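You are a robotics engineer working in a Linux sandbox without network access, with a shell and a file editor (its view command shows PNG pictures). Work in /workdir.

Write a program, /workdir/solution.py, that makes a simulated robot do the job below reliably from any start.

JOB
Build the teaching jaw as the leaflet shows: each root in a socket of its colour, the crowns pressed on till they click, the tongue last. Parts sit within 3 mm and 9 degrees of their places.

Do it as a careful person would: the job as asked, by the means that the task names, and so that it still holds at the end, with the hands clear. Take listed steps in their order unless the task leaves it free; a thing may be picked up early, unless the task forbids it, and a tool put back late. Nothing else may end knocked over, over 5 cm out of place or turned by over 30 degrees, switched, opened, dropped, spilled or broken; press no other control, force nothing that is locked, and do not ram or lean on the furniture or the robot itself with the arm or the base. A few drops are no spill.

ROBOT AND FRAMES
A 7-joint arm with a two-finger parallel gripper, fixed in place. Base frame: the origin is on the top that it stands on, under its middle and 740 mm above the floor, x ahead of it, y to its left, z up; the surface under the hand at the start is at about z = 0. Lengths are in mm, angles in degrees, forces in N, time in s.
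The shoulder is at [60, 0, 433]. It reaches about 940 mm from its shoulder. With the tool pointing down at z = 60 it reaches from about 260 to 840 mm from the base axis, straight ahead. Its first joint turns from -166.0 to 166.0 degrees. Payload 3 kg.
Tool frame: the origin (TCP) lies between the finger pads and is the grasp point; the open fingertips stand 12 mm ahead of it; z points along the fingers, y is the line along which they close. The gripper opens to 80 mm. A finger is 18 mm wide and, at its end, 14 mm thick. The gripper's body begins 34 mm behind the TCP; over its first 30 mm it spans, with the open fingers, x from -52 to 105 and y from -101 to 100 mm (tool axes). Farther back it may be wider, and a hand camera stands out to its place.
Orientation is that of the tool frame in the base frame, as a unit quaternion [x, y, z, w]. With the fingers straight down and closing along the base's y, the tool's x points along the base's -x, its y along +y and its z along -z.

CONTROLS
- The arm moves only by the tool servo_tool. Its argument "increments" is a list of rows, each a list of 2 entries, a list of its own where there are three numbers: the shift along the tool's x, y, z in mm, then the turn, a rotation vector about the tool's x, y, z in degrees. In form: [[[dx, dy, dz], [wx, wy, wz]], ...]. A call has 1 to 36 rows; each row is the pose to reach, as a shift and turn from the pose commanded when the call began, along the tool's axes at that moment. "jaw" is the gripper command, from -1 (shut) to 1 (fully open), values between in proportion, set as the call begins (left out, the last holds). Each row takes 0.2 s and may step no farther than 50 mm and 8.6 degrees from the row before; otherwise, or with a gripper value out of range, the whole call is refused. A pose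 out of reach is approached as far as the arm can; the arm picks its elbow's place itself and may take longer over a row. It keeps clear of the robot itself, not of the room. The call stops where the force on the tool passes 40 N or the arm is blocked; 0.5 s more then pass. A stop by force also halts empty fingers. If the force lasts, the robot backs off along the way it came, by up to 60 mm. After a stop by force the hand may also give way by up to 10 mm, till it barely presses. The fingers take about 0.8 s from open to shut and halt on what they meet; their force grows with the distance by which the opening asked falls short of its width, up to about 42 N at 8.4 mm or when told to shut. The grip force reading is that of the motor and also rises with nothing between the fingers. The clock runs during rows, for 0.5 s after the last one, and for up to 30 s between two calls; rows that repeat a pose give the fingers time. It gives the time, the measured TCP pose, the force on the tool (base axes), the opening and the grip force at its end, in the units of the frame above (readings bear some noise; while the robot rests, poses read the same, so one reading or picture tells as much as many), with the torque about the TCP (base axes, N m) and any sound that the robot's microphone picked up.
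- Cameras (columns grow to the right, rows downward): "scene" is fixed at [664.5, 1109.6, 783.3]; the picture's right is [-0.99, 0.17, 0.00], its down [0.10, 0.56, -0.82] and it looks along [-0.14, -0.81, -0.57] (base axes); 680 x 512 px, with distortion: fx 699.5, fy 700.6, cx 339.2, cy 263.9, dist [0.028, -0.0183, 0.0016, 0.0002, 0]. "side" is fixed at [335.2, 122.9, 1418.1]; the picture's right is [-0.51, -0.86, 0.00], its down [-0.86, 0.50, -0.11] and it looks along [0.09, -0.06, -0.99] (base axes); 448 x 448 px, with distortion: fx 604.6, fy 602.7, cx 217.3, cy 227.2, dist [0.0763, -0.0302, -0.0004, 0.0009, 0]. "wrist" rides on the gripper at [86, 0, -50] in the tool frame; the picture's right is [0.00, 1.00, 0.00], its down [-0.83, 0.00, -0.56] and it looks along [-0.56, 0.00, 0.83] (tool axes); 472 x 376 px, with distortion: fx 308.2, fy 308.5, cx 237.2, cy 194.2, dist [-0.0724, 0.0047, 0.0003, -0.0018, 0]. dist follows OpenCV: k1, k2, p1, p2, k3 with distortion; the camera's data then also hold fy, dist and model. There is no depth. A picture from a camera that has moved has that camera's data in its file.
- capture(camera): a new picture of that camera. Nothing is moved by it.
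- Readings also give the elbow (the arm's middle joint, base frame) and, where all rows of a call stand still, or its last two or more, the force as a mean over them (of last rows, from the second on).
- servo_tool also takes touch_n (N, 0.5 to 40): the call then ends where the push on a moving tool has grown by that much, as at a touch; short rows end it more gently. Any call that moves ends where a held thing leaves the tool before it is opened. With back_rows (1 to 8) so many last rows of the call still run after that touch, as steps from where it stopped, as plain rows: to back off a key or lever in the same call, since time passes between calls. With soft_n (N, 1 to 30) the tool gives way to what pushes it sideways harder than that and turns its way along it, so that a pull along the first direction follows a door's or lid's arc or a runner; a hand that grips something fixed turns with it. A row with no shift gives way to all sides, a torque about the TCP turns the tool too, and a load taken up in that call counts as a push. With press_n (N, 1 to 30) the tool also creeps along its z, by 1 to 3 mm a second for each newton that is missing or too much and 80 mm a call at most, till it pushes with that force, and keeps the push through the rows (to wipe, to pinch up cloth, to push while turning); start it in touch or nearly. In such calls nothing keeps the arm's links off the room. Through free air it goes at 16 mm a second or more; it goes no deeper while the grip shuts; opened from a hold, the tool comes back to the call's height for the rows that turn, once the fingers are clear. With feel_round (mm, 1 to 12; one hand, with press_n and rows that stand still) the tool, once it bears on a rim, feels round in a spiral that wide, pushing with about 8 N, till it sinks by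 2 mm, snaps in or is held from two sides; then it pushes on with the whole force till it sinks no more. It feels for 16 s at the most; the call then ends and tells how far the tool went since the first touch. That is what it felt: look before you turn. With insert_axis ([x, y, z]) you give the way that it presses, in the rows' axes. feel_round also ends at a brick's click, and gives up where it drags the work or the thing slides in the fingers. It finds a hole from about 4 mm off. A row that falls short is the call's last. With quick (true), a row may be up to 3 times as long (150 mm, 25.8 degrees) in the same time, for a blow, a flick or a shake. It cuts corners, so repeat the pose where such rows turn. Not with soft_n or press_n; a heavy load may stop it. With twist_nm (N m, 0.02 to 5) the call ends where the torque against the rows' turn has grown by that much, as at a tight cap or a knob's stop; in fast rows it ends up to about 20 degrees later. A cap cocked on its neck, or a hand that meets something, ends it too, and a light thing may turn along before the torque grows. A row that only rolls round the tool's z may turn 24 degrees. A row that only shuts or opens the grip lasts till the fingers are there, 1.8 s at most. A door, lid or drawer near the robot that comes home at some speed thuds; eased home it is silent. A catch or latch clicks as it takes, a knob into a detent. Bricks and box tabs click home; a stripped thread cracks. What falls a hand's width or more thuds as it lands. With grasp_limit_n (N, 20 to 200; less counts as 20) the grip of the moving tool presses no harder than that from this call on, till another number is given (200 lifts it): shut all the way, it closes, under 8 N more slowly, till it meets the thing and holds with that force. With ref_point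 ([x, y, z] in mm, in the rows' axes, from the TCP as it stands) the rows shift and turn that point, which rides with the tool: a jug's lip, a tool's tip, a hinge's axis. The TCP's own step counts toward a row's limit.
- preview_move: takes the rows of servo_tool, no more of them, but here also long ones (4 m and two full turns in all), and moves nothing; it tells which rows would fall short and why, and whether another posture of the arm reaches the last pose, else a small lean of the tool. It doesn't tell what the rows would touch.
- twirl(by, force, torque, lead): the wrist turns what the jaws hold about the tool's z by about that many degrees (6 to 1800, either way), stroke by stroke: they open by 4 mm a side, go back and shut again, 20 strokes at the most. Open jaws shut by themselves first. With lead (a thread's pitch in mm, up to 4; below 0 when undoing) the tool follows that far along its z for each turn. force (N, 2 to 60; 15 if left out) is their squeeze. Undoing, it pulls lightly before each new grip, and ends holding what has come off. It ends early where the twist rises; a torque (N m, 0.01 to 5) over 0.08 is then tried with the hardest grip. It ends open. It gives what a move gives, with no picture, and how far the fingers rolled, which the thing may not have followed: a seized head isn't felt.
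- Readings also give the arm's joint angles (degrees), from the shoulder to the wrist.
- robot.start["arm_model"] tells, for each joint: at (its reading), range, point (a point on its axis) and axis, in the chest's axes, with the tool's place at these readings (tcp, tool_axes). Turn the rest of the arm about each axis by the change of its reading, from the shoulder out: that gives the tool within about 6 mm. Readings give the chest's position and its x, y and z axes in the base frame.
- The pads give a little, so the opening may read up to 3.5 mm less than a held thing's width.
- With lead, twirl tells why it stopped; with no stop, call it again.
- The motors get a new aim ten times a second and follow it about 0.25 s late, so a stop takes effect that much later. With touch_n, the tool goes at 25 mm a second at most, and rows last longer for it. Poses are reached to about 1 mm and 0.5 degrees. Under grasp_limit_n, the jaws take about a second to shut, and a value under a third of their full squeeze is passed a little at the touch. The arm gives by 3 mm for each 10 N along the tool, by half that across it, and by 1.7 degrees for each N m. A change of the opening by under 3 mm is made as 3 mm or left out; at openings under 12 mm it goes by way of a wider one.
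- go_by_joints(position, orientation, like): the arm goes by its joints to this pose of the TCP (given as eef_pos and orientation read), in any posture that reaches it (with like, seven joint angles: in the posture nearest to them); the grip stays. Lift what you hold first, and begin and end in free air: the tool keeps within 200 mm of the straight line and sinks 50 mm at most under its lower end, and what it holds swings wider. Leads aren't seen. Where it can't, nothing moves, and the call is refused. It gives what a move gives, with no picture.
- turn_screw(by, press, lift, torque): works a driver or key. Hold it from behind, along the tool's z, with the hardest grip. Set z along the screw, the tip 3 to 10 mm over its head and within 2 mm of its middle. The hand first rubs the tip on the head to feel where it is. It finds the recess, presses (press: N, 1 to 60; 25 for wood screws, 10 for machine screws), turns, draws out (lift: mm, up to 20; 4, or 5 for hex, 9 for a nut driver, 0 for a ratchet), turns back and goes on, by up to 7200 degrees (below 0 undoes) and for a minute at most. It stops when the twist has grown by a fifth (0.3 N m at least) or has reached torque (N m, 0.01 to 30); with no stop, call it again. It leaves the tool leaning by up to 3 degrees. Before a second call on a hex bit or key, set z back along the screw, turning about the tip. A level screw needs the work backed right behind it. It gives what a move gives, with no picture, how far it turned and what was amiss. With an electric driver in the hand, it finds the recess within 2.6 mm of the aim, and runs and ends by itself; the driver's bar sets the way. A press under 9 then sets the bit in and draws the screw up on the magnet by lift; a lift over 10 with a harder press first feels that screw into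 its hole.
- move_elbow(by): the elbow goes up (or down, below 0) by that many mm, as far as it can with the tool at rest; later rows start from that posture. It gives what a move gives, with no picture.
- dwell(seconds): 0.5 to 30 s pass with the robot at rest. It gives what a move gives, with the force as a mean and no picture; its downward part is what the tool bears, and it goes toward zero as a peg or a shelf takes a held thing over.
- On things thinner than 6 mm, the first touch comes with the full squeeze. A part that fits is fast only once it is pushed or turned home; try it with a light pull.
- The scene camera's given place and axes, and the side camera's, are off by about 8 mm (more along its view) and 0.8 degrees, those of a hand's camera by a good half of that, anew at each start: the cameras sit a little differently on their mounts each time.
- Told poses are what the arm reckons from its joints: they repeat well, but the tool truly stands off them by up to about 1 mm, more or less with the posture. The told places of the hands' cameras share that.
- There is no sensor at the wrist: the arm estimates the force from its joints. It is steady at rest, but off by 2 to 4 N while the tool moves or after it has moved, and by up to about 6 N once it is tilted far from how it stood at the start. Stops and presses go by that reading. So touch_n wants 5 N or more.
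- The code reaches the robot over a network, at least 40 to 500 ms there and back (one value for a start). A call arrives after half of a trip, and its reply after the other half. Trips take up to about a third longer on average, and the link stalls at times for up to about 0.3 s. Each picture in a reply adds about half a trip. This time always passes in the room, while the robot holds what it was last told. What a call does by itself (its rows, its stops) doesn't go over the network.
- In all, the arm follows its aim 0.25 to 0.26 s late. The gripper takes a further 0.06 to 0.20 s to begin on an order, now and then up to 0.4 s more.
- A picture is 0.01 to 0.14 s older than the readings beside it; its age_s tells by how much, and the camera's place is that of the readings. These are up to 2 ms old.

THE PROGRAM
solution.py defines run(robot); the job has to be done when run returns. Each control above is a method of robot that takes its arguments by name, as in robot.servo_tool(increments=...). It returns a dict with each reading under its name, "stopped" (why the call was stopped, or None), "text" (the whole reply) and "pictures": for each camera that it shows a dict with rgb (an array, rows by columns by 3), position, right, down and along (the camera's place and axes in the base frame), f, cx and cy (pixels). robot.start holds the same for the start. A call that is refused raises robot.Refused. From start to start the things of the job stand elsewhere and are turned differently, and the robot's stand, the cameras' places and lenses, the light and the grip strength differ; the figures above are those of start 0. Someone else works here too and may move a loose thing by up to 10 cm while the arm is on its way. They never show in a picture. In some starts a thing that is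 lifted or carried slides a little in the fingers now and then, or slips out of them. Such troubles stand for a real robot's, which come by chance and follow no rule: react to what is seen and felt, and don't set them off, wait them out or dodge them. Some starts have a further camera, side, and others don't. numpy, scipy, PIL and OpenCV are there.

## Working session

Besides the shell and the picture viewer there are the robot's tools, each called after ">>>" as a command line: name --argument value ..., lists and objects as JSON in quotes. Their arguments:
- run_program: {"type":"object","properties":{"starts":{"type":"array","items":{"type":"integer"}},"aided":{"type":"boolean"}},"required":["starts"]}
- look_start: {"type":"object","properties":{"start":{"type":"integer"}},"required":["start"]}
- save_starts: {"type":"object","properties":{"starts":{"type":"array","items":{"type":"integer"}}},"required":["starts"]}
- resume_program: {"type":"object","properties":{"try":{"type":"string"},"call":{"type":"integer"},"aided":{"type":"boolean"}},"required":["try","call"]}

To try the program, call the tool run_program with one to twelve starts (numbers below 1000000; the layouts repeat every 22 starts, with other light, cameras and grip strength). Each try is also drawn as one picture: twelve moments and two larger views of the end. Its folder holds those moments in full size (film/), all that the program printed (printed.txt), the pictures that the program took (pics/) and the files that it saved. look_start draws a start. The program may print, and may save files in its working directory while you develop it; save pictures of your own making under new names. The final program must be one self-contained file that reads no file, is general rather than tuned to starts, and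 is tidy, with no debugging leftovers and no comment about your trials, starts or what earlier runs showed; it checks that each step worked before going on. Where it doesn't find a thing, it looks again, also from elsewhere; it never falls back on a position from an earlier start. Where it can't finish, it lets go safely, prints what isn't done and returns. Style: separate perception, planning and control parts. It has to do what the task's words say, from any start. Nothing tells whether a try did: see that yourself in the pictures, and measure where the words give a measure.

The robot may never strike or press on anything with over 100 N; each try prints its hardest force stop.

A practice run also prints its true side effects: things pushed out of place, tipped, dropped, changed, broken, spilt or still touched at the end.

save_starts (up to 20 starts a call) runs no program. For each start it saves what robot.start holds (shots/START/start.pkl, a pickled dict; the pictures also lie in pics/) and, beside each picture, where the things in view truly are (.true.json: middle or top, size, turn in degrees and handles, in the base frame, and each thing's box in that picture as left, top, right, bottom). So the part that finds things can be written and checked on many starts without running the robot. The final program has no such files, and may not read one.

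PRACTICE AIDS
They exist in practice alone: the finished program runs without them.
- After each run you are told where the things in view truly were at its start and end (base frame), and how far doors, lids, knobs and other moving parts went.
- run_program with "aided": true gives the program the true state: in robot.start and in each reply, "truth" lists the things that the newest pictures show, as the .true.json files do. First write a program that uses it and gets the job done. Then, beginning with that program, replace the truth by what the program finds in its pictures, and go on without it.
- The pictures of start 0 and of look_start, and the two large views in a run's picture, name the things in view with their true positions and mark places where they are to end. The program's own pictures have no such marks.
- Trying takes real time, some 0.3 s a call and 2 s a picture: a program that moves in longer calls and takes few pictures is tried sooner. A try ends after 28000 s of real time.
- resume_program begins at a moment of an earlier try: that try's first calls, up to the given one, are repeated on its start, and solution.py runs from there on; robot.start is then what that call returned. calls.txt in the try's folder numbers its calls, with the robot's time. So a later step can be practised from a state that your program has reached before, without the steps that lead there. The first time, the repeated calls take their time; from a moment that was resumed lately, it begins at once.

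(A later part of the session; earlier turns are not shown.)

View /workdir/v/a.png

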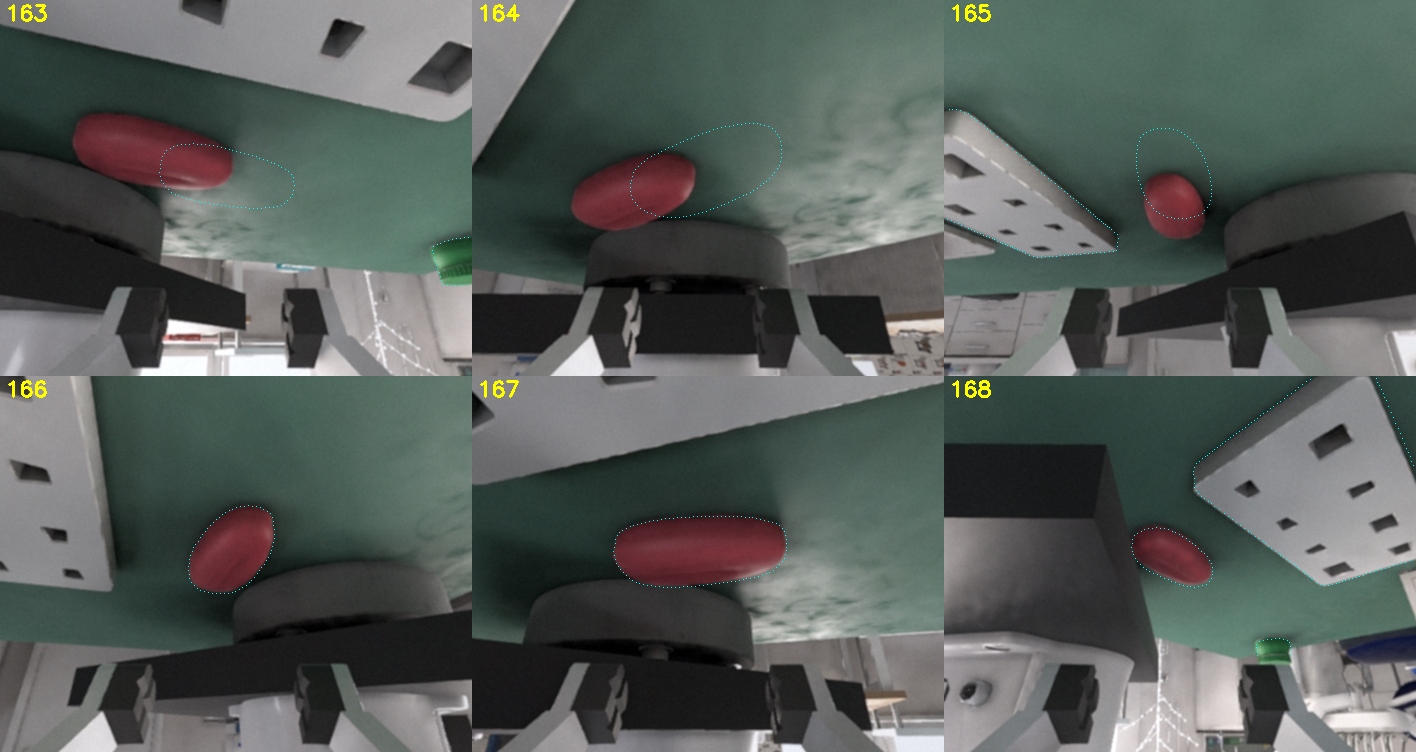

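```bash
cd /workdir && cat src/31_plan.py src/32_grasp.py
```

```text
# ======================================================================================
# Planning: room, routes and viewpoints
# ======================================================================================

TRANSIT_ROOM = 18


def downward(position, heading, lean=0.0):
    """Tool pose with the fingers down; the camera looks along the heading, and a lean tips the fingers that way."""
    return flat(*position, heading) @ pose(turn=(0, 180 - lean, 0))


def aimed(target, heading, pitch, distance):
    """Tool pose whose camera looks at the target from that distance, by pitch off the vertical."""
    return downward(target, heading, pitch - CAMERA_PITCH) @ pose(
        -CAMERA_MOUNT[:3, 3] - distance * CAMERA_MOUNT[:3, 2])


def carried(tools, balls):
    """The balls of the hand in the base frame, for each tool pose."""
    centres = balls[..., :3] @ tools[..., :3, :3].swapaxes(-1, -2) + tools[..., None, :3, 3]
    return np.concatenate([centres, np.broadcast_to(balls[..., 3:], centres[..., :1].shape)], -1)


def room(balls, things, far=30):
    """Each ball's clearance from the table and the things; beyond far it isn't told."""
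    centres, radii = balls[..., :3], balls[..., 3]
    gaps = np.minimum(centres[..., 2] - 1, radii + far)
    for thing in things:
        local = place(inverse(thing.pose), centres)
        near = (np.abs(local - thing.shape.middle) - thing.shape.half).max(-1) < gaps
        if near.any():
            along = local[near] @ FACETS.T
            gaps[near] = np.min([gaps[near]] + [(along - bounds).max(1) for bounds in thing.shape.bounds], 0)
    return gaps - radii


class Planner:
    def __init__(self, kinematics):
        self.kinematics = kinematics
        self.failed = []

    def failures_at(self, tool):
        """How often something has gone wrong with the tool at about this pose."""
        return sum(np.less(difference(tool, other), (12, 12)).all() for other in self.failed)

    def links(self, q):
        """The forearm and wrist as balls, for each posture."""
        _, points, axes = self.kinematics.forward(q)
        elbow, wrist = points[:, 3], points[:, 5]
        centres = [elbow + share * (wrist - elbow) for share in (0, 0.3, 0.55, 0.8)]
        centres += [wrist + side * axes[:, 5] for side in (-60, 0, 60)]
        return np.dstack([np.stack(centres, 1), np.tile([80, 70, 70, 75, 62, 62, 62], (len(elbow), 1))])

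    def reach(self, tools, things, near):
        """For each tool pose, its best posture and that posture's cost, infinite where there is none."""
        q, valid = self.kinematics.postures(tools)
        valid[valid] = room(self.links(q[valid]), things).min(1, initial=99) > 8
        cost = np.where(valid, self.kinematics.strain(q) + np.abs(q - near).max(2) / 250, np.inf)
        return q[np.arange(len(q)), cost.argmin(1)], cost.min(1)

    def waypoints(self, start, goal):
        """Postures above the start, the goal and the way between them, and tall postures facing either."""
        seeds = np.repeat(start + np.array([[0], [0.5], [1]]) * (goal - start), 3, 0)
        tools = self.kinematics.forward(seeds)[0]
        outward = tools[:, :2, 3] - self.kinematics.shoulder[:2]
        rise = np.tile([50, 120, 220], 3)
        radius = np.linalg.norm(outward, axis=1)
        tools[:, :2, 3] += unit(outward) * np.clip(radius.clip(380, 700) - radius, -rise / 2, rise / 2)[:, None]
        tools[:, 2, 3] += rise
        q, valid = self.kinematics.solve(tools, seeds)
        facing = np.degrees(np.arctan2(outward[:, 1], outward[:, 0]))
        tall = [(facing[k], -8, 0, 138, 0, 50, seeds[k, 6]) for k in (0, 3, 6)]
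        return np.vstack([q[valid], tall])

    def viewpoints(self, tools, spots, count, views, things, occluders, camera, start, hand):
        """Yields (tool, posture) for the candidates that add the most new sight of the spots, best first."""
        def sight(cameras):
            rays = (spots - cameras[:, None, :3, 3])
            local = rays @ cameras[:, :3, :3]
            pixels = (local @ camera.K.T)[..., :2] / local[..., 2:].clip(1)
            framed = ((pixels > 25) & (pixels < (camera.size[0] - 25, FINGER_ROW))).all(2) & (local[..., 2] > 1)
            for k in np.flatnonzero(framed.any(1)):
                framed[k, framed[k]] = ~hidden(cameras[k, :3, 3], spots[framed[k]], occluders)
            return unit(rays), framed * np.minimum(1, sharp / np.linalg.norm(rays, axis=2)) ** 1.5

        tools = tools[room(carried(tools, hand), things).min(1) > TRANSIT_ROOM]
        if not len(tools):
            return
        q, cost = self.reach(tools, things, start)
        tools, q = tools[np.isfinite(cost)], q[np.isfinite(cost)]
        if not len(tools):
            return
        sharp = 1.2 * (tools @ CAMERA_MOUNT)[:, 2, 3].min()
        directions, worth = sight(np.array([*(tools @ CAMERA_MOUNT), *(view.pose for view in views)]))
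        chosen = list(range(len(tools), len(worth)))
        for _ in range(count):
            alike = np.exp((np.einsum("csk,psk->cps", directions[:len(tools)], directions[chosen]) - 1) / 0.25)
            gain = (worth[:len(tools)] / (0.5 + ((0.15 + alike) * worth[chosen]).sum(1)) ** 2).sum(1)
            gain /= 1 + 0.5 * self.kinematics.strain(q) + np.abs(q - start).max(1) / 400
            gain[[k for k in chosen if k < len(tools)]] = 0
            if gain.max() <= 0:
                return
            chosen.append(gain.argmax())
            start = q[chosen[-1]]
            yield tools[chosen[-1]], start



class Roadmap:
    """Postures between which the arm may swing: the start, the goal, waypoints and where it has lately been."""
    START, GOAL = 0, 1

    def __init__(self, planner, start, goal, trail, hand, things):
        self.planner, self.hand, self.things = planner, hand, things
        vias = np.vstack([planner.waypoints(start, goal), *trail])
        self.stops = np.vstack([start, goal, vias[self.survey(vias)[0] > 8]])
        self.costs = np.abs(self.stops[:, None] - self.stops).sum(2) + 60
        self.strays = {}

    def survey(self, q):
        """The arm's clearance and the tool's position at each posture."""
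        tools = self.planner.kinematics.forward(q)[0]
        balls = np.hstack([carried(tools, self.hand), self.planner.links(q)])
        return room(balls, self.things).min(1), tools[:, :3, 3]

    def stray(self, a, b):
        """How far a leg strays from the straight line; infinite if it isn't free."""
        if (a, b) not in self.strays:
            change = self.stops[b] - self.stops[a]
            share = np.linspace(0, 1, int(np.abs(change).max() / 2) + 6)[:, None]
            gaps, path = self.survey(self.stops[a] + share * change)
            gone, left = (np.linalg.norm(path - end, axis=1) for end in path[[0, -1]])
            needed = np.minimum(gaps[0] - 1 + 0.15 * gone, gaps[-1] - 1 + 0.15 * left).clip(max=TRANSIT_ROOM)
            free = (gaps >= needed).all() and min(path[0, 2], path[-1, 2]) - path[:, 2].min() < 40
            stray = np.linalg.norm(path - path[0] - share * (path[-1] - path[0]), axis=1).max()
            self.strays[a, b] = self.strays[b, a] = stray if free else np.inf
        return self.strays[a, b]

    def straight(self, a, b):
        """Whether a leg is so short that a straight move does as well."""
        return self.stray(a, b) < 8 and np.abs(self.stops[b] - self.stops[a]).max() < 35

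    def close(self, a, b):
        self.costs[a, b] = self.costs[b, a] = np.inf

    def after(self, here):
        """The next stop on the shortest free way to the goal, or None."""
        while (toward := dijkstra(self.costs, indices=self.GOAL, return_predecessors=True)[1])[here] >= 0:
            stop = here
            while stop != self.GOAL and self.stray(stop, toward[stop]) < 180:
                stop = toward[stop]
            if stop == self.GOAL:
                return toward[here]
            self.close(stop, toward[stop])
        return None


# ======================================================================================
# Planning: grasps, and transfers of a part to its seat or to a spot for a better grasp
# ======================================================================================

CARRY_HEIGHT = 88
GRIP_PLAY, TIGHT_PLAY = 9, 5.5
LEANS = np.array([10, *range(20, 71, 5), 80, *range(90, 181, 15)])
# Ways out of a site, once the hand has risen clear of the part: straight up, or slanting to get from under something.
EXITS = [UP] + [place(flat(0, 0, 0, heading), unit(np.array([1, 0, 0.7]))) for heading in range(0, 360, 45)]


@dataclass(eq=False)
class Grasp:
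    """The tool's pose in the part's frame, the width between the pads, and by how much more they open."""
    pose: np.ndarray
    width: float
    play: float

    @property
    def lean(self):
        return 180 - tilt_of(self.pose)


@dataclass(eq=False)
class Site:
    """Where a grasp takes or leaves a part, and how the arm gets there: from the hover by way of the entry."""
    grasp: Grasp
    rest: np.ndarray
    cost: float = 0.0
    seat: int = None
    entry: np.ndarray = None
    hover: np.ndarray = None
    posture: np.ndarray = None

    @property
    def tool(self):
        return self.rest @ self.grasp.pose

    def way_out(self, tool):
        """The entry and the hover for a tool pose that has been corrected a little."""
        return [shifted(tool, (stop - self.tool)[:3, 3]) for stop in (self.entry, self.hover)]


def cheapest(sites):
    return sorted((site for site in sites if site.cost < np.inf), key=lambda site: site.cost)


@functools.lru_cache(100)
def grasps_along(kind, heading, roll):
    """Poses, widths and costs of the grasps that close along one direction and meet the kind well inside the pads."""
    frame = flat(0, 0, kind.grip, heading) @ pose(turn=(roll, 0, 0))
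    cells = block(np.arange(-24, 25), [0], np.arange(-28, 23))
    front, back = np.full(len(cells), -np.inf), np.full(len(cells), np.inf)
    for piece in kind.pieces:
        sides = ConvexHull(place(inverse(frame), piece)).equations
        facing = sides[:, 1] + 1e-9
        crossing = -(cells @ sides[:, :3].T + sides[:, 3]) / facing
        low, high = crossing[:, facing < 0].max(1), crossing[:, facing > 0].min(1)
        front, back = np.where(low < high, [np.maximum(front, high), np.minimum(back, low)], [front, back])
    cells, front, back = (values[front > back] for values in (cells, front, back))
    askew = abs(wrap(heading, 90))
    found = []
    for lean in (0, *LEANS, *-LEANS):
        shifts = np.unique(block(-np.sign(lean) * np.array([0, 4, 7, 9, 11]), [0], [-12, -8, -4, 0, 3, 6, 9]), axis=0)
        turned = downward((0, 0, 0), 0, lean)
        inset = ((9, 1, 12) - np.abs((cells - shifts[:, None]) @ turned[:3, :3]))[..., ::2].min(-1)
        (near, far), inner = ((np.where(inset > edge, back, 99).min(1), np.where(inset > edge, front, -99).max(1))
                              for edge in (-1.5, 2.5))
        width = far - near
        slope = width - (inner[1] - inner[0])
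        costs = (abs(lean) / 30 + askew / 15 + min(askew / 5, 1) + abs(roll) / 4 + np.abs(shifts).sum(1) / 10
                 + 2 * slope)
        poses = np.tile(turned, (len(shifts), 1, 1))
        poses[:, :3, 3] = shifts + np.outer(near + far, (0, 0.5, 0))
        good = ((inset > 2.5).sum(1) > 20) & (slope < 1.8) & (width < 80 - GRIP_PLAY)
        found.append((frame @ poses[good], width[good], costs[good]))
    return [np.concatenate(column) for column in zip(*found)]


def closings(part):
    """Groups of closing directions (heading, roll) in the part's frame, each with its play, the soundest first."""
    headings = range(0, 360, 15)
    groups = [[(heading, 0) for heading in headings if abs(wrap(heading, 90)) in askew]
              for askew in ([0], [15], [30, 45])]
    if tilt_of(part.pose) > 5:
        level_heading = round(np.degrees(np.arctan2(part.pose[2, 1], part.pose[2, 0])))
        groups[0] += [(level_heading, 0), (level_heading + 180, 0)]
    rolled = [list(itertools.product(headings, (-roll, roll))) for roll in (10, 20, 30)]
    fine = [list(itertools.product(range(0, 360, 5), (-roll, roll))) for roll in (6, 16)]
    return [(group, GRIP_PLAY) for group in groups] + [(group, TIGHT_PLAY) for group in [sum(groups, [])] + rolled + fine]


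def lowered(kind, T):
    """The pose moved up or down till the part's lowest corner is on the table."""
    return shifted(T, -place(T, kind.corners)[:, 2].min() * UP)


def shaved(thing, by):
    """The thing with its faces set back, so that the hand may pass it with less than the usual margin."""
    shape = copy.copy(thing.shape)
    shape.bounds = shape.bounds - by
    return Thing(shape, thing.pose)


class Transfers:
    """Plans how to move one part: a source and a target site with the same grasp."""

    def __init__(self, planner, scene, part, start, without=None, leeway=0):
        self.planner, self.scene, self.part, self.kind, self.start = planner, scene, part, part.shape, start
        self.things = [shaved(thing, leeway) if thing.shape in BYSTANDERS else thing
                       for thing in scene.things if thing not in (part, without)]
        self.closings = closings(part)
        self.taken = {}

    def hardship(self, paths, openings, things):
        """The cost of little room and a stretched arm along each path of tool poses; infinite where it can't be."""
        spare = self.planner.kinematics.spare(paths[:, 0])
        costs = np.where((spare > 4) & (paths[:, 0, 2, 2] < -0.3), np.exp(-np.abs(spare) / 12), np.inf)
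        possible = np.flatnonzero(costs < np.inf)
        for batch in np.array_split(possible, len(possible) // 200 + 1) if len(possible) else ():
            hands = np.array([hand_balls(round(opening)) for opening in openings[batch]])
            gaps = room(carried(paths[batch], hands[:, None]), things, 12).min(1)
            margin = np.minimum(gaps[:, :FINGER_BALLS].min(1) - 0.3, gaps[:, FINGER_BALLS:].min(1) / 2.5 - 1)
            costs[batch] += np.where(margin > 0, 0.5 / (0.4 + np.abs(margin)), np.inf)
        return costs

    def roomy(self, sites, path, things):
        if sites:
            openings = np.array([site.grasp.width + site.grasp.play for site in sites])
            for site, cost in zip(sites, self.hardship(np.array([path(site) for site in sites]), openings, things)):
                site.cost += cost
        return cheapest(sites)

    def leaving(self, site, direction):
        """A copy of the site with its way out in that direction."""
        balls = carried(site.tool, hand_balls(round(site.grasp.width)))
        lowest = min((balls[:, 2] - balls[:, 3]).min(), place(site.rest, self.kind.corners)[:, 2].min())
        entry = shifted(site.tool, 30 * UP)
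        hover = shifted(entry, direction * max(0, CARRY_HEIGHT - 30 - lowest) / direction[2])
        return replace(site, entry=entry, hover=hover, cost=site.cost + 2 * (direction is not UP))

    def reachable(self, sites):
        kinematics = self.planner.kinematics
        low, costs = self.planner.reach(np.array([site.tool for site in sites]), self.things, self.start)
        high, valid = kinematics.solve(np.array([site.hover for site in sites]), low)
        valid &= room(self.planner.links(high), self.things).min(1) > 8
        for site, cost, posture in zip(sites, np.where(valid, costs + kinematics.strain(high), np.inf), high):
            site.cost, site.posture = site.cost + cost + 4 * self.planner.failures_at(site.tool), posture
        return cheapest(sites)

    def accessible(self, sites, things, limit, exits):
        """The cheapest of the sites from which the hand gets out, and which the arm reaches all the way."""
        def path(site):
            return [shifted(start, share * (end - start)[:3, 3]) for share in (0.2, 0.45, 0.7, 1)
                    for start, end in ((site.tool, site.entry), (site.entry, site.hover))]

        chosen = []
        for first in range(0, min(len(sites), 3000), 50):
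            options = [self.roomy([self.leaving(site, direction) for site in sites[first:first + 50]], path, things)
                       for direction in exits]
            batch = list({(site.grasp, id(site.rest)): site for site in cheapest(sum(options, []))[::-1]}.values())
            chosen += self.reachable(batch) if batch else []
            if len(chosen) >= limit:
                break
        return cheapest(chosen)[:limit]

    def sources(self, group, exits):
        things = self.things + [self.part]
        if group not in self.taken:
            sites, (directions, play) = [], self.closings[group]
            for direction in directions:
                poses, widths, costs = grasps_along(self.kind, *direction)
                costs = costs + self.hardship((self.part.pose @ poses)[:, None], widths + play, things)
                sites += [Site(Grasp(poses[k], widths[k], play), self.part.pose, costs[k] + 2 * (play < GRIP_PLAY))
                          for k in np.flatnonzero(costs < np.inf)]
            self.taken[group] = cheapest(sites)
        if (group, len(exits)) not in self.taken:
            self.taken[group, len(exits)] = self.accessible(self.taken[group], things, 150, exits)
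        return self.taken[group, len(exits)]

    def target(self, sites):
        """The best of these target sites, or None."""
        found = self.accessible(self.roomy(sites, lambda site: [site.tool], self.things), self.things, 10, EXITS[:1])
        return found[0] if found else None

    def best(self, targets_of, groups, count):
        """The cheapest pair of a source and a target, from the first group of closings that has one, or None."""
        for group, exits in itertools.product(range(groups), (EXITS[:1], EXITS[1:])):
            sources = {source.grasp: source for source in self.sources(group, exits)[:count]}
            if target := self.target([replace(target, cost=target.cost + source.cost)
                                      for source in sources.values() for target in targets_of(source.grasp)]):
                return sources[target.grasp], target
        return None

    def seats(self, grasp):
        """A root may be let go a little above its socket's floor; what is pressed on needs a straight grasp."""
        if not self.kind.rooted and grasp.lean > 14:
            return []
        return [Site(grasp, self.scene.seat(self.kind, seat) @ flat(0, 0, rise, yaw), rise / 4, seat)
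                for seat in self.scene.open_seats(self.kind) for yaw in ((0,) if self.kind.keyed else (0, 180))
                for rise in ((0, 6, 12, 15) if self.kind.rooted else (0,))]

    def free_spots(self):
        """Spots on the table, well within reach and clear of all things, the nearest first."""
        spots = level(0, 25).reshape(-1, 3)
        radius = np.linalg.norm(spots - self.planner.kinematics.shoulder * (1, 1, 0), axis=1)
        spots = spots[(radius > 340) & (radius < 660) & (self.scene.table.margin(spots) > 80)]
        clear = np.min([depth(spots + 8 * UP, thing) for thing in self.things], 0) - self.kind.radius
        away = np.linalg.norm(spots - self.part.middle, axis=1)
        rating = np.where((clear > 15) & (away > 50), clear.clip(max=80) - away / 8, -np.inf)
        chosen = []
        while len(chosen) < 4 and rating.max() > -np.inf:
            chosen.append(spots[rating.argmax()])
            rating[np.linalg.norm(spots - chosen[-1], axis=1) < 70] = -np.inf
        return chosen

    def on_table(self, grasp, attitude, cost):
        attitude = lowered(self.kind, attitude)
        if (attitude @ grasp.pose)[2, 2] > -0.3:
            return []
        return [Site(grasp, flat(*spot, yaw) @ attitude, cost + rank / 4)
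                for rank, spot in enumerate(self.free_spots) for yaw in range(0, 360, 60)]

    def standing(self, grasp):
        """Sites that stand the part up; a broad one may be let go at a tilt, and rights itself."""
        tilts = (0,) if self.kind.rooted or grasp.lean < 50 else (0, 15, -15, 30, -30)
        return [site for tilt in tilts
                for site in self.on_table(grasp, pose(turn=tilt * grasp.pose[:3, 1]), abs(tilt) / 8)]

    def lying(self, grasp):
        """Sites that lay the part on its side, in the open."""
        axis = unit(grasp.pose[:3, 1] * (1, 1, 0))
        return [site for tilt in (90, -90)
                for site in self.on_table(grasp, pose(turn=tilt * axis) @ pose(-self.kind.middle), 0)]

    def direct(self):
        return self.best(self.seats, 5 if self.kind.rooted else 1, 150)

    def aside(self):
        return self.best(self.standing, len(self.closings), 60)

    def plan(self):
        """Straight to the seat, unless that is much more awkward than standing the part up in the open first."""
        direct = self.direct()
        if direct and direct[1].cost < 7:
            return direct
        staged = self.aside()
        if staged and direct:
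            there = stood(Thing(self.kind, staged[1].rest), [])
            onward = Transfers(self.planner, self.scene, there, self.start, self.part).direct()
            risk = 2 * self.kind.radius / self.kind.half[0] - 3
            return staged if onward and staged[1].cost + onward[1].cost + risk < direct[1].cost else direct
        if staged or direct or tilt_of(self.part.pose) < 10:
            return staged or direct
        return self.best(self.lying, len(self.closings), 20)

    def onward(self, grasp, to_seat):
        """The best target for a part that is already in the fingers, or None."""
        for targets_of in (self.seats, self.standing, self.lying)[not to_seat:]:
            if target := self.target(targets_of(grasp)):
                return target
        return None
```

```bash
cd /workdir && cat src/30_kin.py src/40_arm.py; grep -n "STAND\|TONGUE\|HOLES\|TRAY =" -A1 src/10_shapes.py | head -70
```

```text
# ======================================================================================
# Planning: kinematics
# ======================================================================================

class Kinematics:
    """Forward and inverse kinematics from the robot's own description, for batches of postures."""

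    def __init__(self, start):
        model = start["arm_model"]
        chest = np.eye(4)
        chest[:3, :3] = np.transpose(start["chest axes"])
        chest[:3, 3] = start["chest position"]
        self.home = np.array(model["at"], float)
        self.low, self.high = np.transpose(model["range"])
        self.points = place(chest, model["point"])
        self.axes = unit(np.array(model["axis"]) @ chest[:3, :3].T)
        self.tool = np.eye(4)
        self.tool[:3, :3] = Rotation.from_matrix(chest[:3, :3] @ np.transpose(model["tool_axes"])).as_matrix()
        self.tool[:3, 3] = place(chest, model["tcp"])
        self.shoulder = self.points[1]
        self.length = np.linalg.norm(np.diff(self.points[[1, 3, 5]], axis=0), axis=1).sum()
        self.wrist = place(inverse(self.tool), self.points[5])
        self.cross = np.array([np.cross(np.eye(3), axis) for axis in self.axes])

    def forward(self, q):
        """Tool poses, joint points and joint axes for postures q (n x 7)."""
        angle = np.radians(np.atleast_2d(q) - self.home)
        R, t = np.tile(np.eye(3), (len(angle), 1, 1)), np.zeros((len(angle), 3))
        points, axes = [], []
        for a, point, axis, K in zip(angle.T[:, :, None, None], self.points, self.axes, self.cross):
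            points.append(R @ point + t)
            axes.append(R @ axis)
            R = R @ (np.eye(3) + np.sin(a) * K + (1 - np.cos(a)) * (K @ K))
            t = points[-1] - R @ point
        T = np.tile(np.eye(4), (len(angle), 1, 1))
        T[:, :3, :3], T[:, :3, 3] = R @ self.tool[:3, :3], R @ self.tool[:3, 3] + t
        return T, np.stack(points, 1), np.stack(axes, 1)

    def spare(self, tools):
        """By how much the arm is longer than it must be for these tool poses; the wrist circles the tool's axis."""
        x, y, z = np.einsum("ni,nij->jn", self.shoulder - tools[:, :3, 3], tools[:, :3, :3])
        return self.length - np.hypot(np.hypot(x, y) - np.hypot(*self.wrist[:2]), z - self.wrist[2])

    def solve(self, targets, seeds, rounds=45):
        """Postures near the seeds that reach the targets, and which of them do."""
        low, high = self.low + 2, self.high - 2
        q = np.clip(seeds, low, high)
        for k in range(rounds + 1):
            T, points, axes = self.forward(q)
            turn = Rotation.from_matrix(targets[:, :3, :3] @ T[:, :3, :3].transpose(0, 2, 1)).as_rotvec()
            error = np.c_[targets[:, :3, 3] - T[:, :3, 3], 200 * turn]
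            size = np.linalg.norm(error, axis=1)
            if k == rounds or size.max() < 0.05:
                break
            J = np.concatenate([np.cross(axes, T[:, None, :3, 3] - points), 200 * axes], 2)
            freedom = np.clip(np.minimum(q - low, high - q) / 12, 0.02, 1)[:, :, None]
            damping = (20 + 6 * size)[:, None, None] * np.eye(6)
            step = (freedom * J) @ np.linalg.solve(J.transpose(0, 2, 1) @ (freedom * J) + damping, error[..., None])
            step = np.degrees(step[..., 0])
            q = np.clip(q + step / np.maximum(1, np.abs(step).max(1, keepdims=True) / 15), low, high)
        return q, size < 0.6

    def postures(self, targets):
        """Several postures for each target (n x m x 7), elbow up or swung aside, and which are valid."""
        targets = np.asarray(targets)
        offset = targets[:, :3, 3] - self.shoulder
        azimuth = np.degrees(np.arctan2(offset[:, 1], offset[:, 0]))
        heading = np.degrees(np.arctan2(targets[:, 0, 1], targets[:, 1, 1]))
        stretch = np.clip((np.hypot(offset[:, 0], offset[:, 1]) - 300) / 500, 0, 1)
        middle = (self.low[6] + self.high[6]) / 2
        seeds = []
        for swing, twist in ((0, 0), (35, 0), (-35, 0), (0, 70), (0, -70)):
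            roll = middle + wrap(azimuth + heading + twist - middle)
            seeds.append(np.c_[azimuth - swing * 0.7, 15 + 45 * stretch, swing + 0 * roll, 155 - 85 * stretch,
                               twist + 0 * roll, 15 + 35 * stretch, roll])
        seeds = np.stack(seeds, 1)
        q, valid = self.solve(np.repeat(targets, seeds.shape[1], 0), seeds.reshape(-1, 7))
        return q.reshape(seeds.shape), valid.reshape(seeds.shape[:2])

    def strain(self, q):
        """How awkward postures are: near a joint's end, or with the elbow or forearm twisted."""
        room = np.minimum(q - self.low, self.high - q)
        return (np.clip(1 - room / 15, 0, 1) ** 2).sum(-1) + (np.abs(q[..., 2]) + 0.7 * np.abs(q[..., 4])) / 100




# ======================================================================================
# Control
# ======================================================================================

SQUEEZE = 36
GIVE = 0.3  # mm by which the arm gives for each newton along the tool


class Arm:
    def __init__(self, robot):
        self.robot = robot
        self.cameras = {name: Camera(picture) for name, picture in robot.start["pictures"].items()}
        self.clicked = False
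        self.read(robot.start)

    def read(self, reply, target=None):
        """Takes in the readings. Rows count from the commanded pose, which lies between target and reading."""
        self.pose = pose(reply["eef_pos"])
        self.pose[:3, :3] = Rotation.from_quat(reply["orientation"]).as_matrix()
        self.joints, self.gap = np.array(reply["joint angles"]), reply["finger_gap"]
        self.force, self.stopped = reply["ft_force"], reply.get("stopped")
        self.clicked |= any(sound in (reply.get("heard") or "") for sound in ("snap", "click"))
        self.commanded = self.pose
        if target is not None and not self.stopped and np.all(np.less(difference(self.pose, target), (2, 1))):
            self.commanded = between(self.pose, target, 0.6)

    def swing(self, target, posture):
        self.read(self.robot.go_by_joints(position=target[:3, 3].tolist(), like=np.asarray(posture).tolist(),
                                          orientation=Rotation.from_matrix(target[:3, :3]).as_quat().tolist()), target)

    def rows(self, target, speed, hold=1):
        distance, angle = difference(self.commanded, target)
        count = int(min(35 - hold, max(distance / (0.2 * speed), angle / 6)) + 1)
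        steps = [inverse(self.commanded) @ between(self.commanded, target, min(1, k / count))
                 for k in range(1, count + hold + 1)]
        return [[step[:3, 3].tolist(), turn_of(step).tolist()] for step in steps]

    def move(self, target, speed=120, hold=1, **options):
        """Goes along a straight line and tells whether it got there."""
        self.read(self.robot.servo_tool(increments=self.rows(target, speed, hold), **options), target)
        return difference(self.pose, target)[0] < 2

    def feel(self, target, speed=25):
        """Goes slowly along a straight line, as far as nothing resists."""
        return self.move(target, speed, touch_n=12)

    def stay(self, rows, **options):
        self.read(self.robot.servo_tool(increments=[[[0, 0, 0], [0, 0, 0]]] * rows, **options), self.commanded)

    def open(self, width):
        self.stay(1, jaw=float(np.clip(width / 40 - 1, -1, 1)))

    def open_exactly(self, width):
        """The fingers don't make small changes, so these go by way of a wider opening."""
        if 0.5 < abs(width - self.gap) < 3.5:
            self.open(width + 8)
        self.open(width)

    def shut(self):
        self.stay(2, jaw=-1, grasp_limit_n=SQUEEZE)

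    def tighten(self):
        self.stay(1, jaw=-1, grasp_limit_n=200)

    def press(self, force, rows=5, **options):
        """Pushes straight down with that force and eases off again."""
        self.stay(rows, press_n=force, insert_axis=(-self.pose[2, :3]).tolist(), **options)
        if not self.stopped:
            self.commanded = shifted(self.pose, -GIVE * max(self.force[2], 0) * UP)
            self.move(self.pose, 25)

    def press_till_click(self):
        """Presses harder and harder, and tells whether a click has been heard."""
        for force in (18, 24, 30, 30):
            if not self.clicked:
                self.press(force)
        return self.clicked

    def look(self, name="wrist"):
        picture = self.robot.capture(camera=name)["pictures"][name]
        return View(self.cameras[name], picture, *((self.pose, self.gap) if name == "wrist" else ()))
109:TRAY = Shape("tray", [("grey", loft([0, TRAY_HEIGHT], 54.7, 106.3, 20, corners=48))])
110:HOLES = {TRAY: block([-27, 27], [-78, -26, 26, 78], [TRAY_FLOOR]), JAW: [(x, y, ROOT_FOOT) for x, y, _ in ARCH]}
111-LEAFLET = Shape("leaflet", [("paper", place(pose((0, 0, 1), (-30, 0, 0)), block([-211, 211], [0, 2], [0, 298]))),
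--
115:BYSTANDERS = [LEAFLET, GLOVE_BOX, JAR]
116:STAND = Shape("stand", [("black", block([-205, 150], [-130, 220], [65, 105])),
117-                        ("paper", loft([0, 70], 122, 122)), ("paper", loft([100, 350], 90, 90) + (60, 0, 0)),
--
153:TONGUE = Kind("tongue", [("pink", loft([0, 2, 10, 15.2, 19.2, 22.7, 25.3], [22.6, 24.6, 24.8, 23.7, 21.1, 14.5, 6],
154-                                       [47.1, 49.7, 49.8, 48, 44.4, 35.1, 20], 2.48, -0.072, corners=40))],
--
160:          [[TONGUE]]]
161-KINDS = [kind for stage in STAGES for step in stage for kind in step]
```

```bash
cd /workdir && for s in 22 23 24 25 26 29 30 33 36; do echo == $s; grep -E "SETBACK|NO ROUTE|survey|Not done|STOPPED|JAM|find jaw|leeway|replanned|THUMB F" runs/015_start$s/out.txt | grep -v "find jaw True \[0\.. 0\..\]" | cut -c1-130 | head -16; done; grep -h "THUMB" runs/015_*/out.txt | cut -d']' -f2- | tr '\n' ';'
```

```text
== 22
[54 p27 t77] survey [] ['leaflet', 'tray', 'tray', 'glove box', 'jar'] 0.44
[346 p103 t611] SETBACK the fingers didn't close on the wisdom tooth
[383 p112 t672] SETBACK the wisdom tooth isn't where it was
== 23
[54 p27 t86] survey [] ['leaflet', 'tray', 'tray', 'glove box', 'jar'] 0.37
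[138 p51 t288]    find jaw True [0. 0.] 0.38
[231 p73 t462] SETBACK the premolar slipped out of the fingers
[258 p81 t522] SETBACK the premolar slipped out of the fingers
== 24
[54 p27 t90] survey [] ['leaflet', 'tray', 'tray', 'glove box', 'jar'] 0.44
[661 p172 t1303] SETBACK the tongue slipped out of the fingers
== 25
[54 p27 t88] survey [] ['leaflet', 'tray', 'tray', 'glove box', 'jar'] 0.39
== 26
[56 p27 t80] survey [] ['leaflet', 'tray', 'tray', 'glove box', 'jar'] 0.39
[196 p62 t372]    NO ROUTE [  10.5   16.     1.4  161.2   -4.5    3.  -167.6] [ -49.   44.   -1.  103.    7.   61. -174.]
[262 p77 t500] SETBACK the premolar slipped out of the fingers
== 29
[54 p27 t87] survey [] ['leaflet', 'tray', 'tray', 'glove box', 'jar'] 0.41
[276 p83 t576]    NO ROUTE [ 12.2  71.4 -11.   34.   -8.7  77.8 -79.8] [  24.   68.  -26.   67.    9.   36. -192.]
[276 p83 t576] SETBACK the arm finds no way to the premolar
[295 p88 t666]    replanned lean13 askew1 roll9 w24.4+5.5 tcp[-9. -2. 46.] tools 13->13 cost0.3 TABLE [500. 475.] tilt0
[522 p149 t1092]    find jaw True [0. 0.] 0.43
[595 p167 t1226]    find jaw True [0. 0.] 0.44
== 30
[55 p27 t81] survey [] ['leaflet', 'tray', 'tray', 'glove box', 'jar'] 0.43
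[148 p50 t286] JAM incisor
[150 p50 t289]    replanned lean60 askew15 roll-0 w15.8+9 tcp[-0. -1. 47.] tools 60->60 cost7.8 seat3 z30
[156 p51 t296] JAM incisor
[158 p51 t298]    replanned lean60 askew15 roll-0 w15.8+9 tcp[ 0.  1. 47.] tools 60->60 cost0.7 TABLE [175. 325.] tilt0
[160 p52 t300]    replanned lean60 askew8 roll-0 w15.8+9 tcp[ 0.  1. 47.] tools 60->60 cost0.6 TABLE [175. 325.] tilt0
[162 p53 t302]    replanned lean60 askew0 roll-0 w15.8+9 tcp[ 0.  1. 47.] tools 60->60 cost6.6 seat3 z33
[164 p54 t306]    replanned lean60 askew15 roll-0 w15.8+9 tcp[ 0.  0. 47.] tools 60->60 cost0.9 TABLE [175. 325.] tilt0
[239 p71 t440]    NO ROUTE [ -46.    21.8    2.9  142.5   11.5   50.2 -173.3] [  66.   19.  -24.  153.  -30.   38. -201.]
[239 p71 t440]    replanned lean35 askew0 roll0 w20.4+9 tcp[ 0. -0. 41.] tools 35->35 cost5.5 seat1 z33
[239 p71 t440]    NO ROUTE [ -46.    21.8    2.9  142.5   11.5   50.2 -173.3] [  64.   19.  -22.  152.  -31.   38. -200.]
[239 p71 t440]    replanned lean35 askew0 roll0 w20.4+9 tcp[ 0. -0. 41.] tools 35->35 cost5.9 seat1 z18
[239 p71 t440]    NO ROUTE [ -46.    21.8    2.9  142.5   11.5   50.2 -173.3] [  66.   19.  -24.  153.  -30.   38. -201.]
[239 p71 t440]    replanned lean35 askew0 roll0 w20.4+9 tcp[ 0. -0. 41.] tools 35->35 cost9.5 seat1 z33
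[239 p71 t440]    NO ROUTE [ -46.    21.8    2.9  142.5   11.5   50.2 -173.3] [  64.   19.  -22.  152.  -31.   38. -200.]
[239 p71 t440]    replanned lean35 askew0 roll0 w20.4+9 tcp[ 0. -0. 41.] tools 35->35 cost9.9 seat1 z18
== 33
[54 p27 t97] survey [] ['leaflet', 'tray', 'tray', 'glove box', 'jar'] 0.43
[330 p97 t699] SETBACK the wisdom tooth has been moved
[356 p102 t762] JAM wisdom tooth
[358 p102 t765]    replanned lean45 askew16 roll0 w28.1+9 tcp[-1.  4. 41.] tools 45->45 cost1.8 seat1 z18
[361 p103 t772]    replanned lean45 askew10 roll0 w28.1+9 tcp[-1.  4. 46.] tools 45->45 cost1.4 seat1 z18
[379 p108 t802] SETBACK the wisdom tooth isn't where it was
[394 p114 t833]    NO ROUTE [ 35.8  54.1 -27.4 102.2   0.    9.   52.4] [ -18.   82.   14.   26.   13.   79. -108.]
[394 p114 t833]    leeway 8
[401 p115 t876] SETBACK the hand met something on its way down to the wisdom tooth
[412 p118 t891]    leeway 8
[419 p119 t934] SETBACK the hand met something on its way down to the wisdom tooth
[430 p122 t950] SETBACK there is no way to take the wisdom tooth
[437 p125 t990]    leeway 8
[443 p126 t1031] SETBACK the hand met something on its way down to the wisdom tooth
[454 p129 t1050]    leeway 8
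[467 p131 t1105]    replanned lean47 askew6 roll-8 w25.2+5.5 tcp[10.  1. 46.] tools 47->47 cost0.7 TABLE [500. 375.] tilt0
== 36
[54 p27 t96] survey [('implant', 1)] ['leaflet', 'tray', 'tray', 'glove box', 'jar'] 0.40
[438 p130 t958] SETBACK the implant isn't where it was
[510 p164 t1102] survey [] ['leaflet', 'tray', 'tray', 'glove box', 'jar'] 0.42
[541 p173 t1197] SETBACK the implant isn't where it was
[557 p180 t1229] SETBACK the implant isn't where it was
[627 p214 t1364] survey [('implant', 1)] ['leaflet', 'tray', 'tray', 'glove box', 'jar'] 0.43
[767 p277 t1726] SETBACK the implant isn't where it was
    THUMB True [0.6 0.2 2.2];    THUMB True [ 0.6 -0.1  1.9];    THUMB True [0.4 0.6 1.8];    THUMB True [0.9 0.2 1.7];    THUMB True [-0.7 -0.   1.9];    THUMB True [-0.3  0.2  3.3];    THUMB True [0.4 0.9 2.5];    THUMB True [0.6 0.  1.8];    THUMB True [ 0.4 -0.5  2.5];    THUMB True [ 0.6 -0.3  1.4];    THUMB True [0.7 0.2 1.7];    THUMB True [ 0.2 -0.3  1.8];    THUMB True [0.4 0.3 1.5];    THUMB True [0.1 0.2 1.6];    THUMB False [1.5 0.  3.1];    THUMB True [0.6 0.1 1.8];    THUMB True [0.4 0.3 1.6];    THUMB True [0.8 0.1 1.4];    THUMB True [0.1 0.2 1.9];    THUMB True [0.7 0.3 1.9];    THUMB True [-0.2 -0.3  1.7];    THUMB True [0.6 0.2 1.7];
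```

```bash
cd /workdir && awk -F'[][ ]' '$2>=330 && $2<=400' runs/015_start22/out.txt | grep -v "short\|unmoved\|seating" | cut -c1-170; grep -n -i "force\b" runs/015_start22/calls2.txt | grep -v "touch" | cut -c1-220 | head; awk '$1>=340 && $1<=349' runs/015_start22/calls2.txt | cut -c1-220
```

```text
[340 p102 t594] wisdom tooth [307.8 270.7  22.1] yaw -68 tilt 0 lean0 askew0 roll0 w25.9+9 tcp[ 0.  0. 39.] tools 0->0 cost1.2 seat0 z18
[342 p103 t604]    hover 0.72 0.75 116 [0.6 0.4] [0.2 0.2] 0.66 0.69
[346 p103 t611]    grip 0.0 25.9
[346 p103 t611] SETBACK the fingers didn't close on the wisdom tooth
[358 p106 t626] wisdom tooth [770.   59.9  22.1] yaw 153 tilt 0 lean0 askew0 roll0 w27.7+9 tcp[ 0. -0. 39.] tools 0->0 cost3.0 seat1 z18
[360 p107 t633]    hover 0.74 0.65 121 [0.8 0.6] [0.2 0.2] 0.66 0.66
[364 p107 t641]    grip 26.7 27.7
[369 p108 t649]    hold 0.41 [ 0.3  0.1 -0. ] [0.2 0.2 0.2]
[369 p108 t649]    jaw 0.41/0.42 n267 shift 0.9
[383 p112 t672] SETBACK the wisdom tooth isn't where it was
[393 p116 t686]    search wisdom tooth [308. 271.  22.] 4 1
[400 p119 t704] wisdom tooth [328.5 370.3  11.1] yaw -117 tilt 79 lean30 askew0 roll0 w27.7+9 tcp[ 0. -4. 39.] tools 49->30 cost4.2 TABLE [300. 325.] tilt0
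473:646 servo_tool [[0, 0, 0], [0, 0, 0]] {'press_n': 18, 'insert_axis': [0.021640078578383733, 1.2008922629513571e-05, 0.9997658260087242]} -> t1117.2 [351.9, 35.3, 79.2] F[1.0, -1.0, 4.2] gap0.0 gf0.0 stopped in row 5:
341 go_by_joints [307.8 270.7 127. ] {} -> t603.5 [307.8, 271.1, 127.3] F[1.4, -0.2, 0.3] gap39.5 gf0.1 - None q[48.5, 16.8, -0.8, 159.3, -0.2, 3.9, -63.9]
343 servo_tool [[0, 0, 0], [0, 0, 0]] {'jaw': -0.12705411642239817} -> t604.6 [307.8, 271.1, 127.2] F[1.4, -0.3, 0.4] gap34.4 gf0.0 - None q[48.5, 16.8, -0.8, 159.2, -0.2, 3.9, -64.0]
344 servo_tool [[0.1, -0.1, 0.2], [-0.1, -0.1, 0.2]] {} -> t605.5 [307.9, 271.1, 127.1] F[0.9, 0.1, 0.4] gap34.4 gf0.1 - None q[46.9, 16.8, 0.6, 159.2, 0.5, 4.0, -64.5]
345 servo_tool [[0.2, -0.1, 88.0], [0.1, 0.1, -0.1]] {'touch_n': 12} -> t609.9 [307.8, 270.9, 38.6] F[1.0, 1.1, 0.3] gap34.4 gf0.1 - None q[47.0, 36.5, 0.2, 152.0, -0.5, -8.4, -63.8]
346 servo_tool [[0, 0, 0], [0, 0, 0]] {'jaw': -1, 'grasp_limit_n': 36} -> t611.2 [307.7, 270.9, 38.5] F[1.0, 1.1, 0.4] gap0.0 gf27.2 - None q[47.1, 36.6, 0.2, 152.0, -0.5, -8.5, -63.8]
347 servo_tool [[0, 0, 0], [0, 0, 0]] {'jaw': -0.5} -> t612.2 [307.7, 270.9, 38.5] F[0.9, 1.0, 0.3] gap19.9 gf0.1 - None q[47.1, 36.6, 0.2, 152.0, -0.5, -8.5, -63.8]
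348 servo_tool [[-0.1, 0.1, -30.5], [0.0, 0.0, 0.0]] {} -> t613.6 [307.8, 270.5, 69.1] F[2.6, -1.5, -0.6] gap19.9 gf0.1 - None q[46.9, 29.9, 0.3, 154.9, -0.8, -4.8, -63.6]
349 servo_tool [[-0.2, -0.1, -57.9], [0.1, 0.2, -0.1]] {} -> t615.2 [307.9, 270.6, 127.3] F[0.4, -0.7, -0.9] gap19.9 gf0.0 - None q[46.0, 16.8, 1.0, 159.2, -1.3, 4.1, -63.2]
```

```bash
cd /workdir && awk -F'[][ ]' '$2>=320 && $2<=480' runs/015_start33/out.txt | grep -v "short\|unmoved\|seating" | cut -c1-170; awk '$1>=398 && $1<=403' runs/015_start33/calls2.txt | cut -c1-220
```

```text
[328 p96 t692] wisdom tooth [791.5 143.3  22.1] yaw 36 tilt 0 lean0 askew0 roll0 w27.7+9 tcp[ 0. -0. 39.] tools 0->0 cost1.1 seat1 z18
[330 p97 t699]    hover 0.06 0.02 121 [0.1 0. ] [0. 0.] 0.38 0.39
[330 p97 t699] SETBACK the wisdom tooth has been moved
[339 p100 t714] wisdom tooth [882.2 223.8  22.1] yaw 57 tilt 0 lean45 askew15 roll0 w29.1+9 tcp[-1.  4. 42.] tools 45->45 cost8.7 seat1 z18
[341 p101 t728]    hover 0.72 0.71 97 [0.5 0.4] [0.2 0.1] 0.68 0.65
[345 p101 t737]    grip 27.8 29.1
[350 p102 t744]    hold 0.11 [-0.2  0.2  0.7] [-0.1  0.1 -0.6]
[350 p102 t744]    jaw 0.00/0.43 n0 shift 0.0
[356 p102 t762] JAM wisdom tooth
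[358 p102 t765]    replanned lean45 askew16 roll0 w28.1+9 tcp[-1.  4. 41.] tools 45->45 cost1.8 seat1 z18
[361 p103 t772]    hold 0.29 [-0.1 -0.5 -2.6] [-0.2 -0.3  5.9]
[361 p103 t772]    loose 0.33 [-0.3 -0.5 -4. ] [-0.3  0.   4.8]
[361 p103 t772]    jaw 0.50/0.43 n285 shift 0.1
[361 p103 t772]    replanned lean45 askew10 roll0 w28.1+9 tcp[-1.  4. 46.] tools 45->45 cost1.4 seat1 z18
[363 p104 t774]    hold 0.31 [ 0.  -0.5 -2.7] [-0.6 -0.2  5.6]
[363 p104 t774]    loose 0.35 [-0.3 -0.4 -4.2] [-0.6  0.4  4.9]
[363 p104 t774]    jaw 0.50/0.43 n303 shift 0.4
[379 p108 t802] SETBACK the wisdom tooth isn't where it was
[389 p112 t820]    search wisdom tooth [792. 143.  22.] 4 1
[394 p114 t833]    NO ROUTE [ 35.8  54.1 -27.4 102.2   0.    9.   52.4] [ -18.   82.   14.   26.   13.   79. -108.]
[394 p114 t833]    leeway 8
[394 p114 t833] wisdom tooth [836.8  57.2  11.3] yaw 105 tilt 80 lean47 askew10 roll-16 w28.1+5.5 tcp[-9. -1. 44.] tools 33->47 cost20.1 TABLE [500. 375.] tilt0
[397 p115 t867]    hover 0.71 0.81 155 [0.7 0.3] [0.3 0.3] 0.66 0.78
[401 p115 t876] SETBACK the hand met something on its way down to the wisdom tooth
[412 p118 t891]    leeway 8
[412 p118 t891] wisdom tooth [836.8  57.2  11.3] yaw 106 tilt 80 lean47 askew10 roll-16 w28.1+5.5 tcp[-9. -1. 44.] tools 33->47 cost23.8 TABLE [500. 375.] tilt0
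[415 p119 t926]    hover 0.71 0.80 155 [0.7 0.4] [0.2 0.2] 0.65 0.76
[419 p119 t934] SETBACK the hand met something on its way down to the wisdom tooth
[430 p122 t950] SETBACK there is no way to take the wisdom tooth
[437 p125 t990]    leeway 8
[437 p125 t990] wisdom tooth [836.9  57.   11.4] yaw -76 tilt 80 lean47 askew10 roll-16 w28.4+5.5 tcp[ 7.  2. 44.] tools 33->47 cost26.4 TABLE [500. 375.] tilt0
[439 p126 t1022]    hover 0.71 0.81 155 [0.6 0.5] [0.2 0.4] 0.65 0.75
[443 p126 t1031] SETBACK the hand met something on its way down to the wisdom tooth
[454 p129 t1050]    leeway 8
[454 p129 t1050] wisdom tooth [836.9  57.1  11.5] yaw -76 tilt 80 lean47 askew10 roll-16 w28.1+5.5 tcp[ 9.  1. 44.] tools 33->47 cost31.9 TABLE [500. 375.] tilt0
[458 p130 t1086]    hover 0.72 0.80 155 [0.6 0.4] [0.2 0.4] 0.65 0.75
[462 p130 t1095]    grip 24.5 28.1
[467 p131 t1105]    hold 0.32 [ 0.4 -5.2 -2.7] [-8.3 -0.3 -4.4]
[467 p131 t1105]    replanned lean47 askew6 roll-8 w25.2+5.5 tcp[10.  1. 46.] tools 47->47 cost0.7 TABLE [500. 375.] tilt0
[469 p132 t1107]    hold 0.31 [ 0.4 -5.1 -2.7] [-8.5 -0.3 -4.2]
398 servo_tool [[0, 0, 0], [0, 0, 0]] {'jaw': -0.159989732581171} -> t869.0 [830.8, 76.3, 113.3] F[0.0, -0.9, 1.9] gap33.1 gf0.0 - None q[31.9, 75.3, -35.5, 59.0, 1.6, 52.4, 108.7]
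399 servo_tool [[-0.1, 0.1, -0.3], [0.3, 0.1, -0.1]] {} -> t870.0 [830.6, 76.7, 113.8] F[0.8, -1.5, 0.6] gap33.1 gf0.1 - None q[31.6, 75.2, -35.2, 58.7, 1.7, 52.8, 108.3]
400 servo_tool [[46.7, -11.3, 74.9], [0.0, -0.0, 0.0]] {'touch_n': 12} -> t874.8 [832.9, 77.6, 28.7] F[1.4, -1.3, 2.7] gap33.1 gf0.1 stopped in row 19: the force on the tool changed by as much as was asked; t None q[25.4
401 servo_tool [[1.0, -2.6, 3.7], [0.3, -0.2, -0.1]] {'touch_n': 12} -> t876.4 [832.7, 77.6, 27.3] F[0.1, -0.7, 2.5] gap33.1 gf0.1 stopped in row 2: the force on the tool changed by as much as was asked; th None q[26.0, 
402 servo_tool [[0, 0, 0], [0, 0, 0]] {'jaw': 0.05249999999999999} -> t877.6 [832.6, 77.8, 27.5] F[-0.9, -1.9, 2.0] gap42.0 gf0.0 - None q[25.9, 89.8, -33.8, 41.3, 2.0, 54.0, 112.3]
403 servo_tool [[-14.1, 4.0, -22.9], [0.0, 0.0, 0.0]] {} -> t879.0 [832.4, 78.0, 54.4] F[0.2, -0.6, 0.4] gap42.0 gf0.1 - None q[28.4, 84.1, -34.0, 49.3, 1.9, 52.2, 111.1]
```

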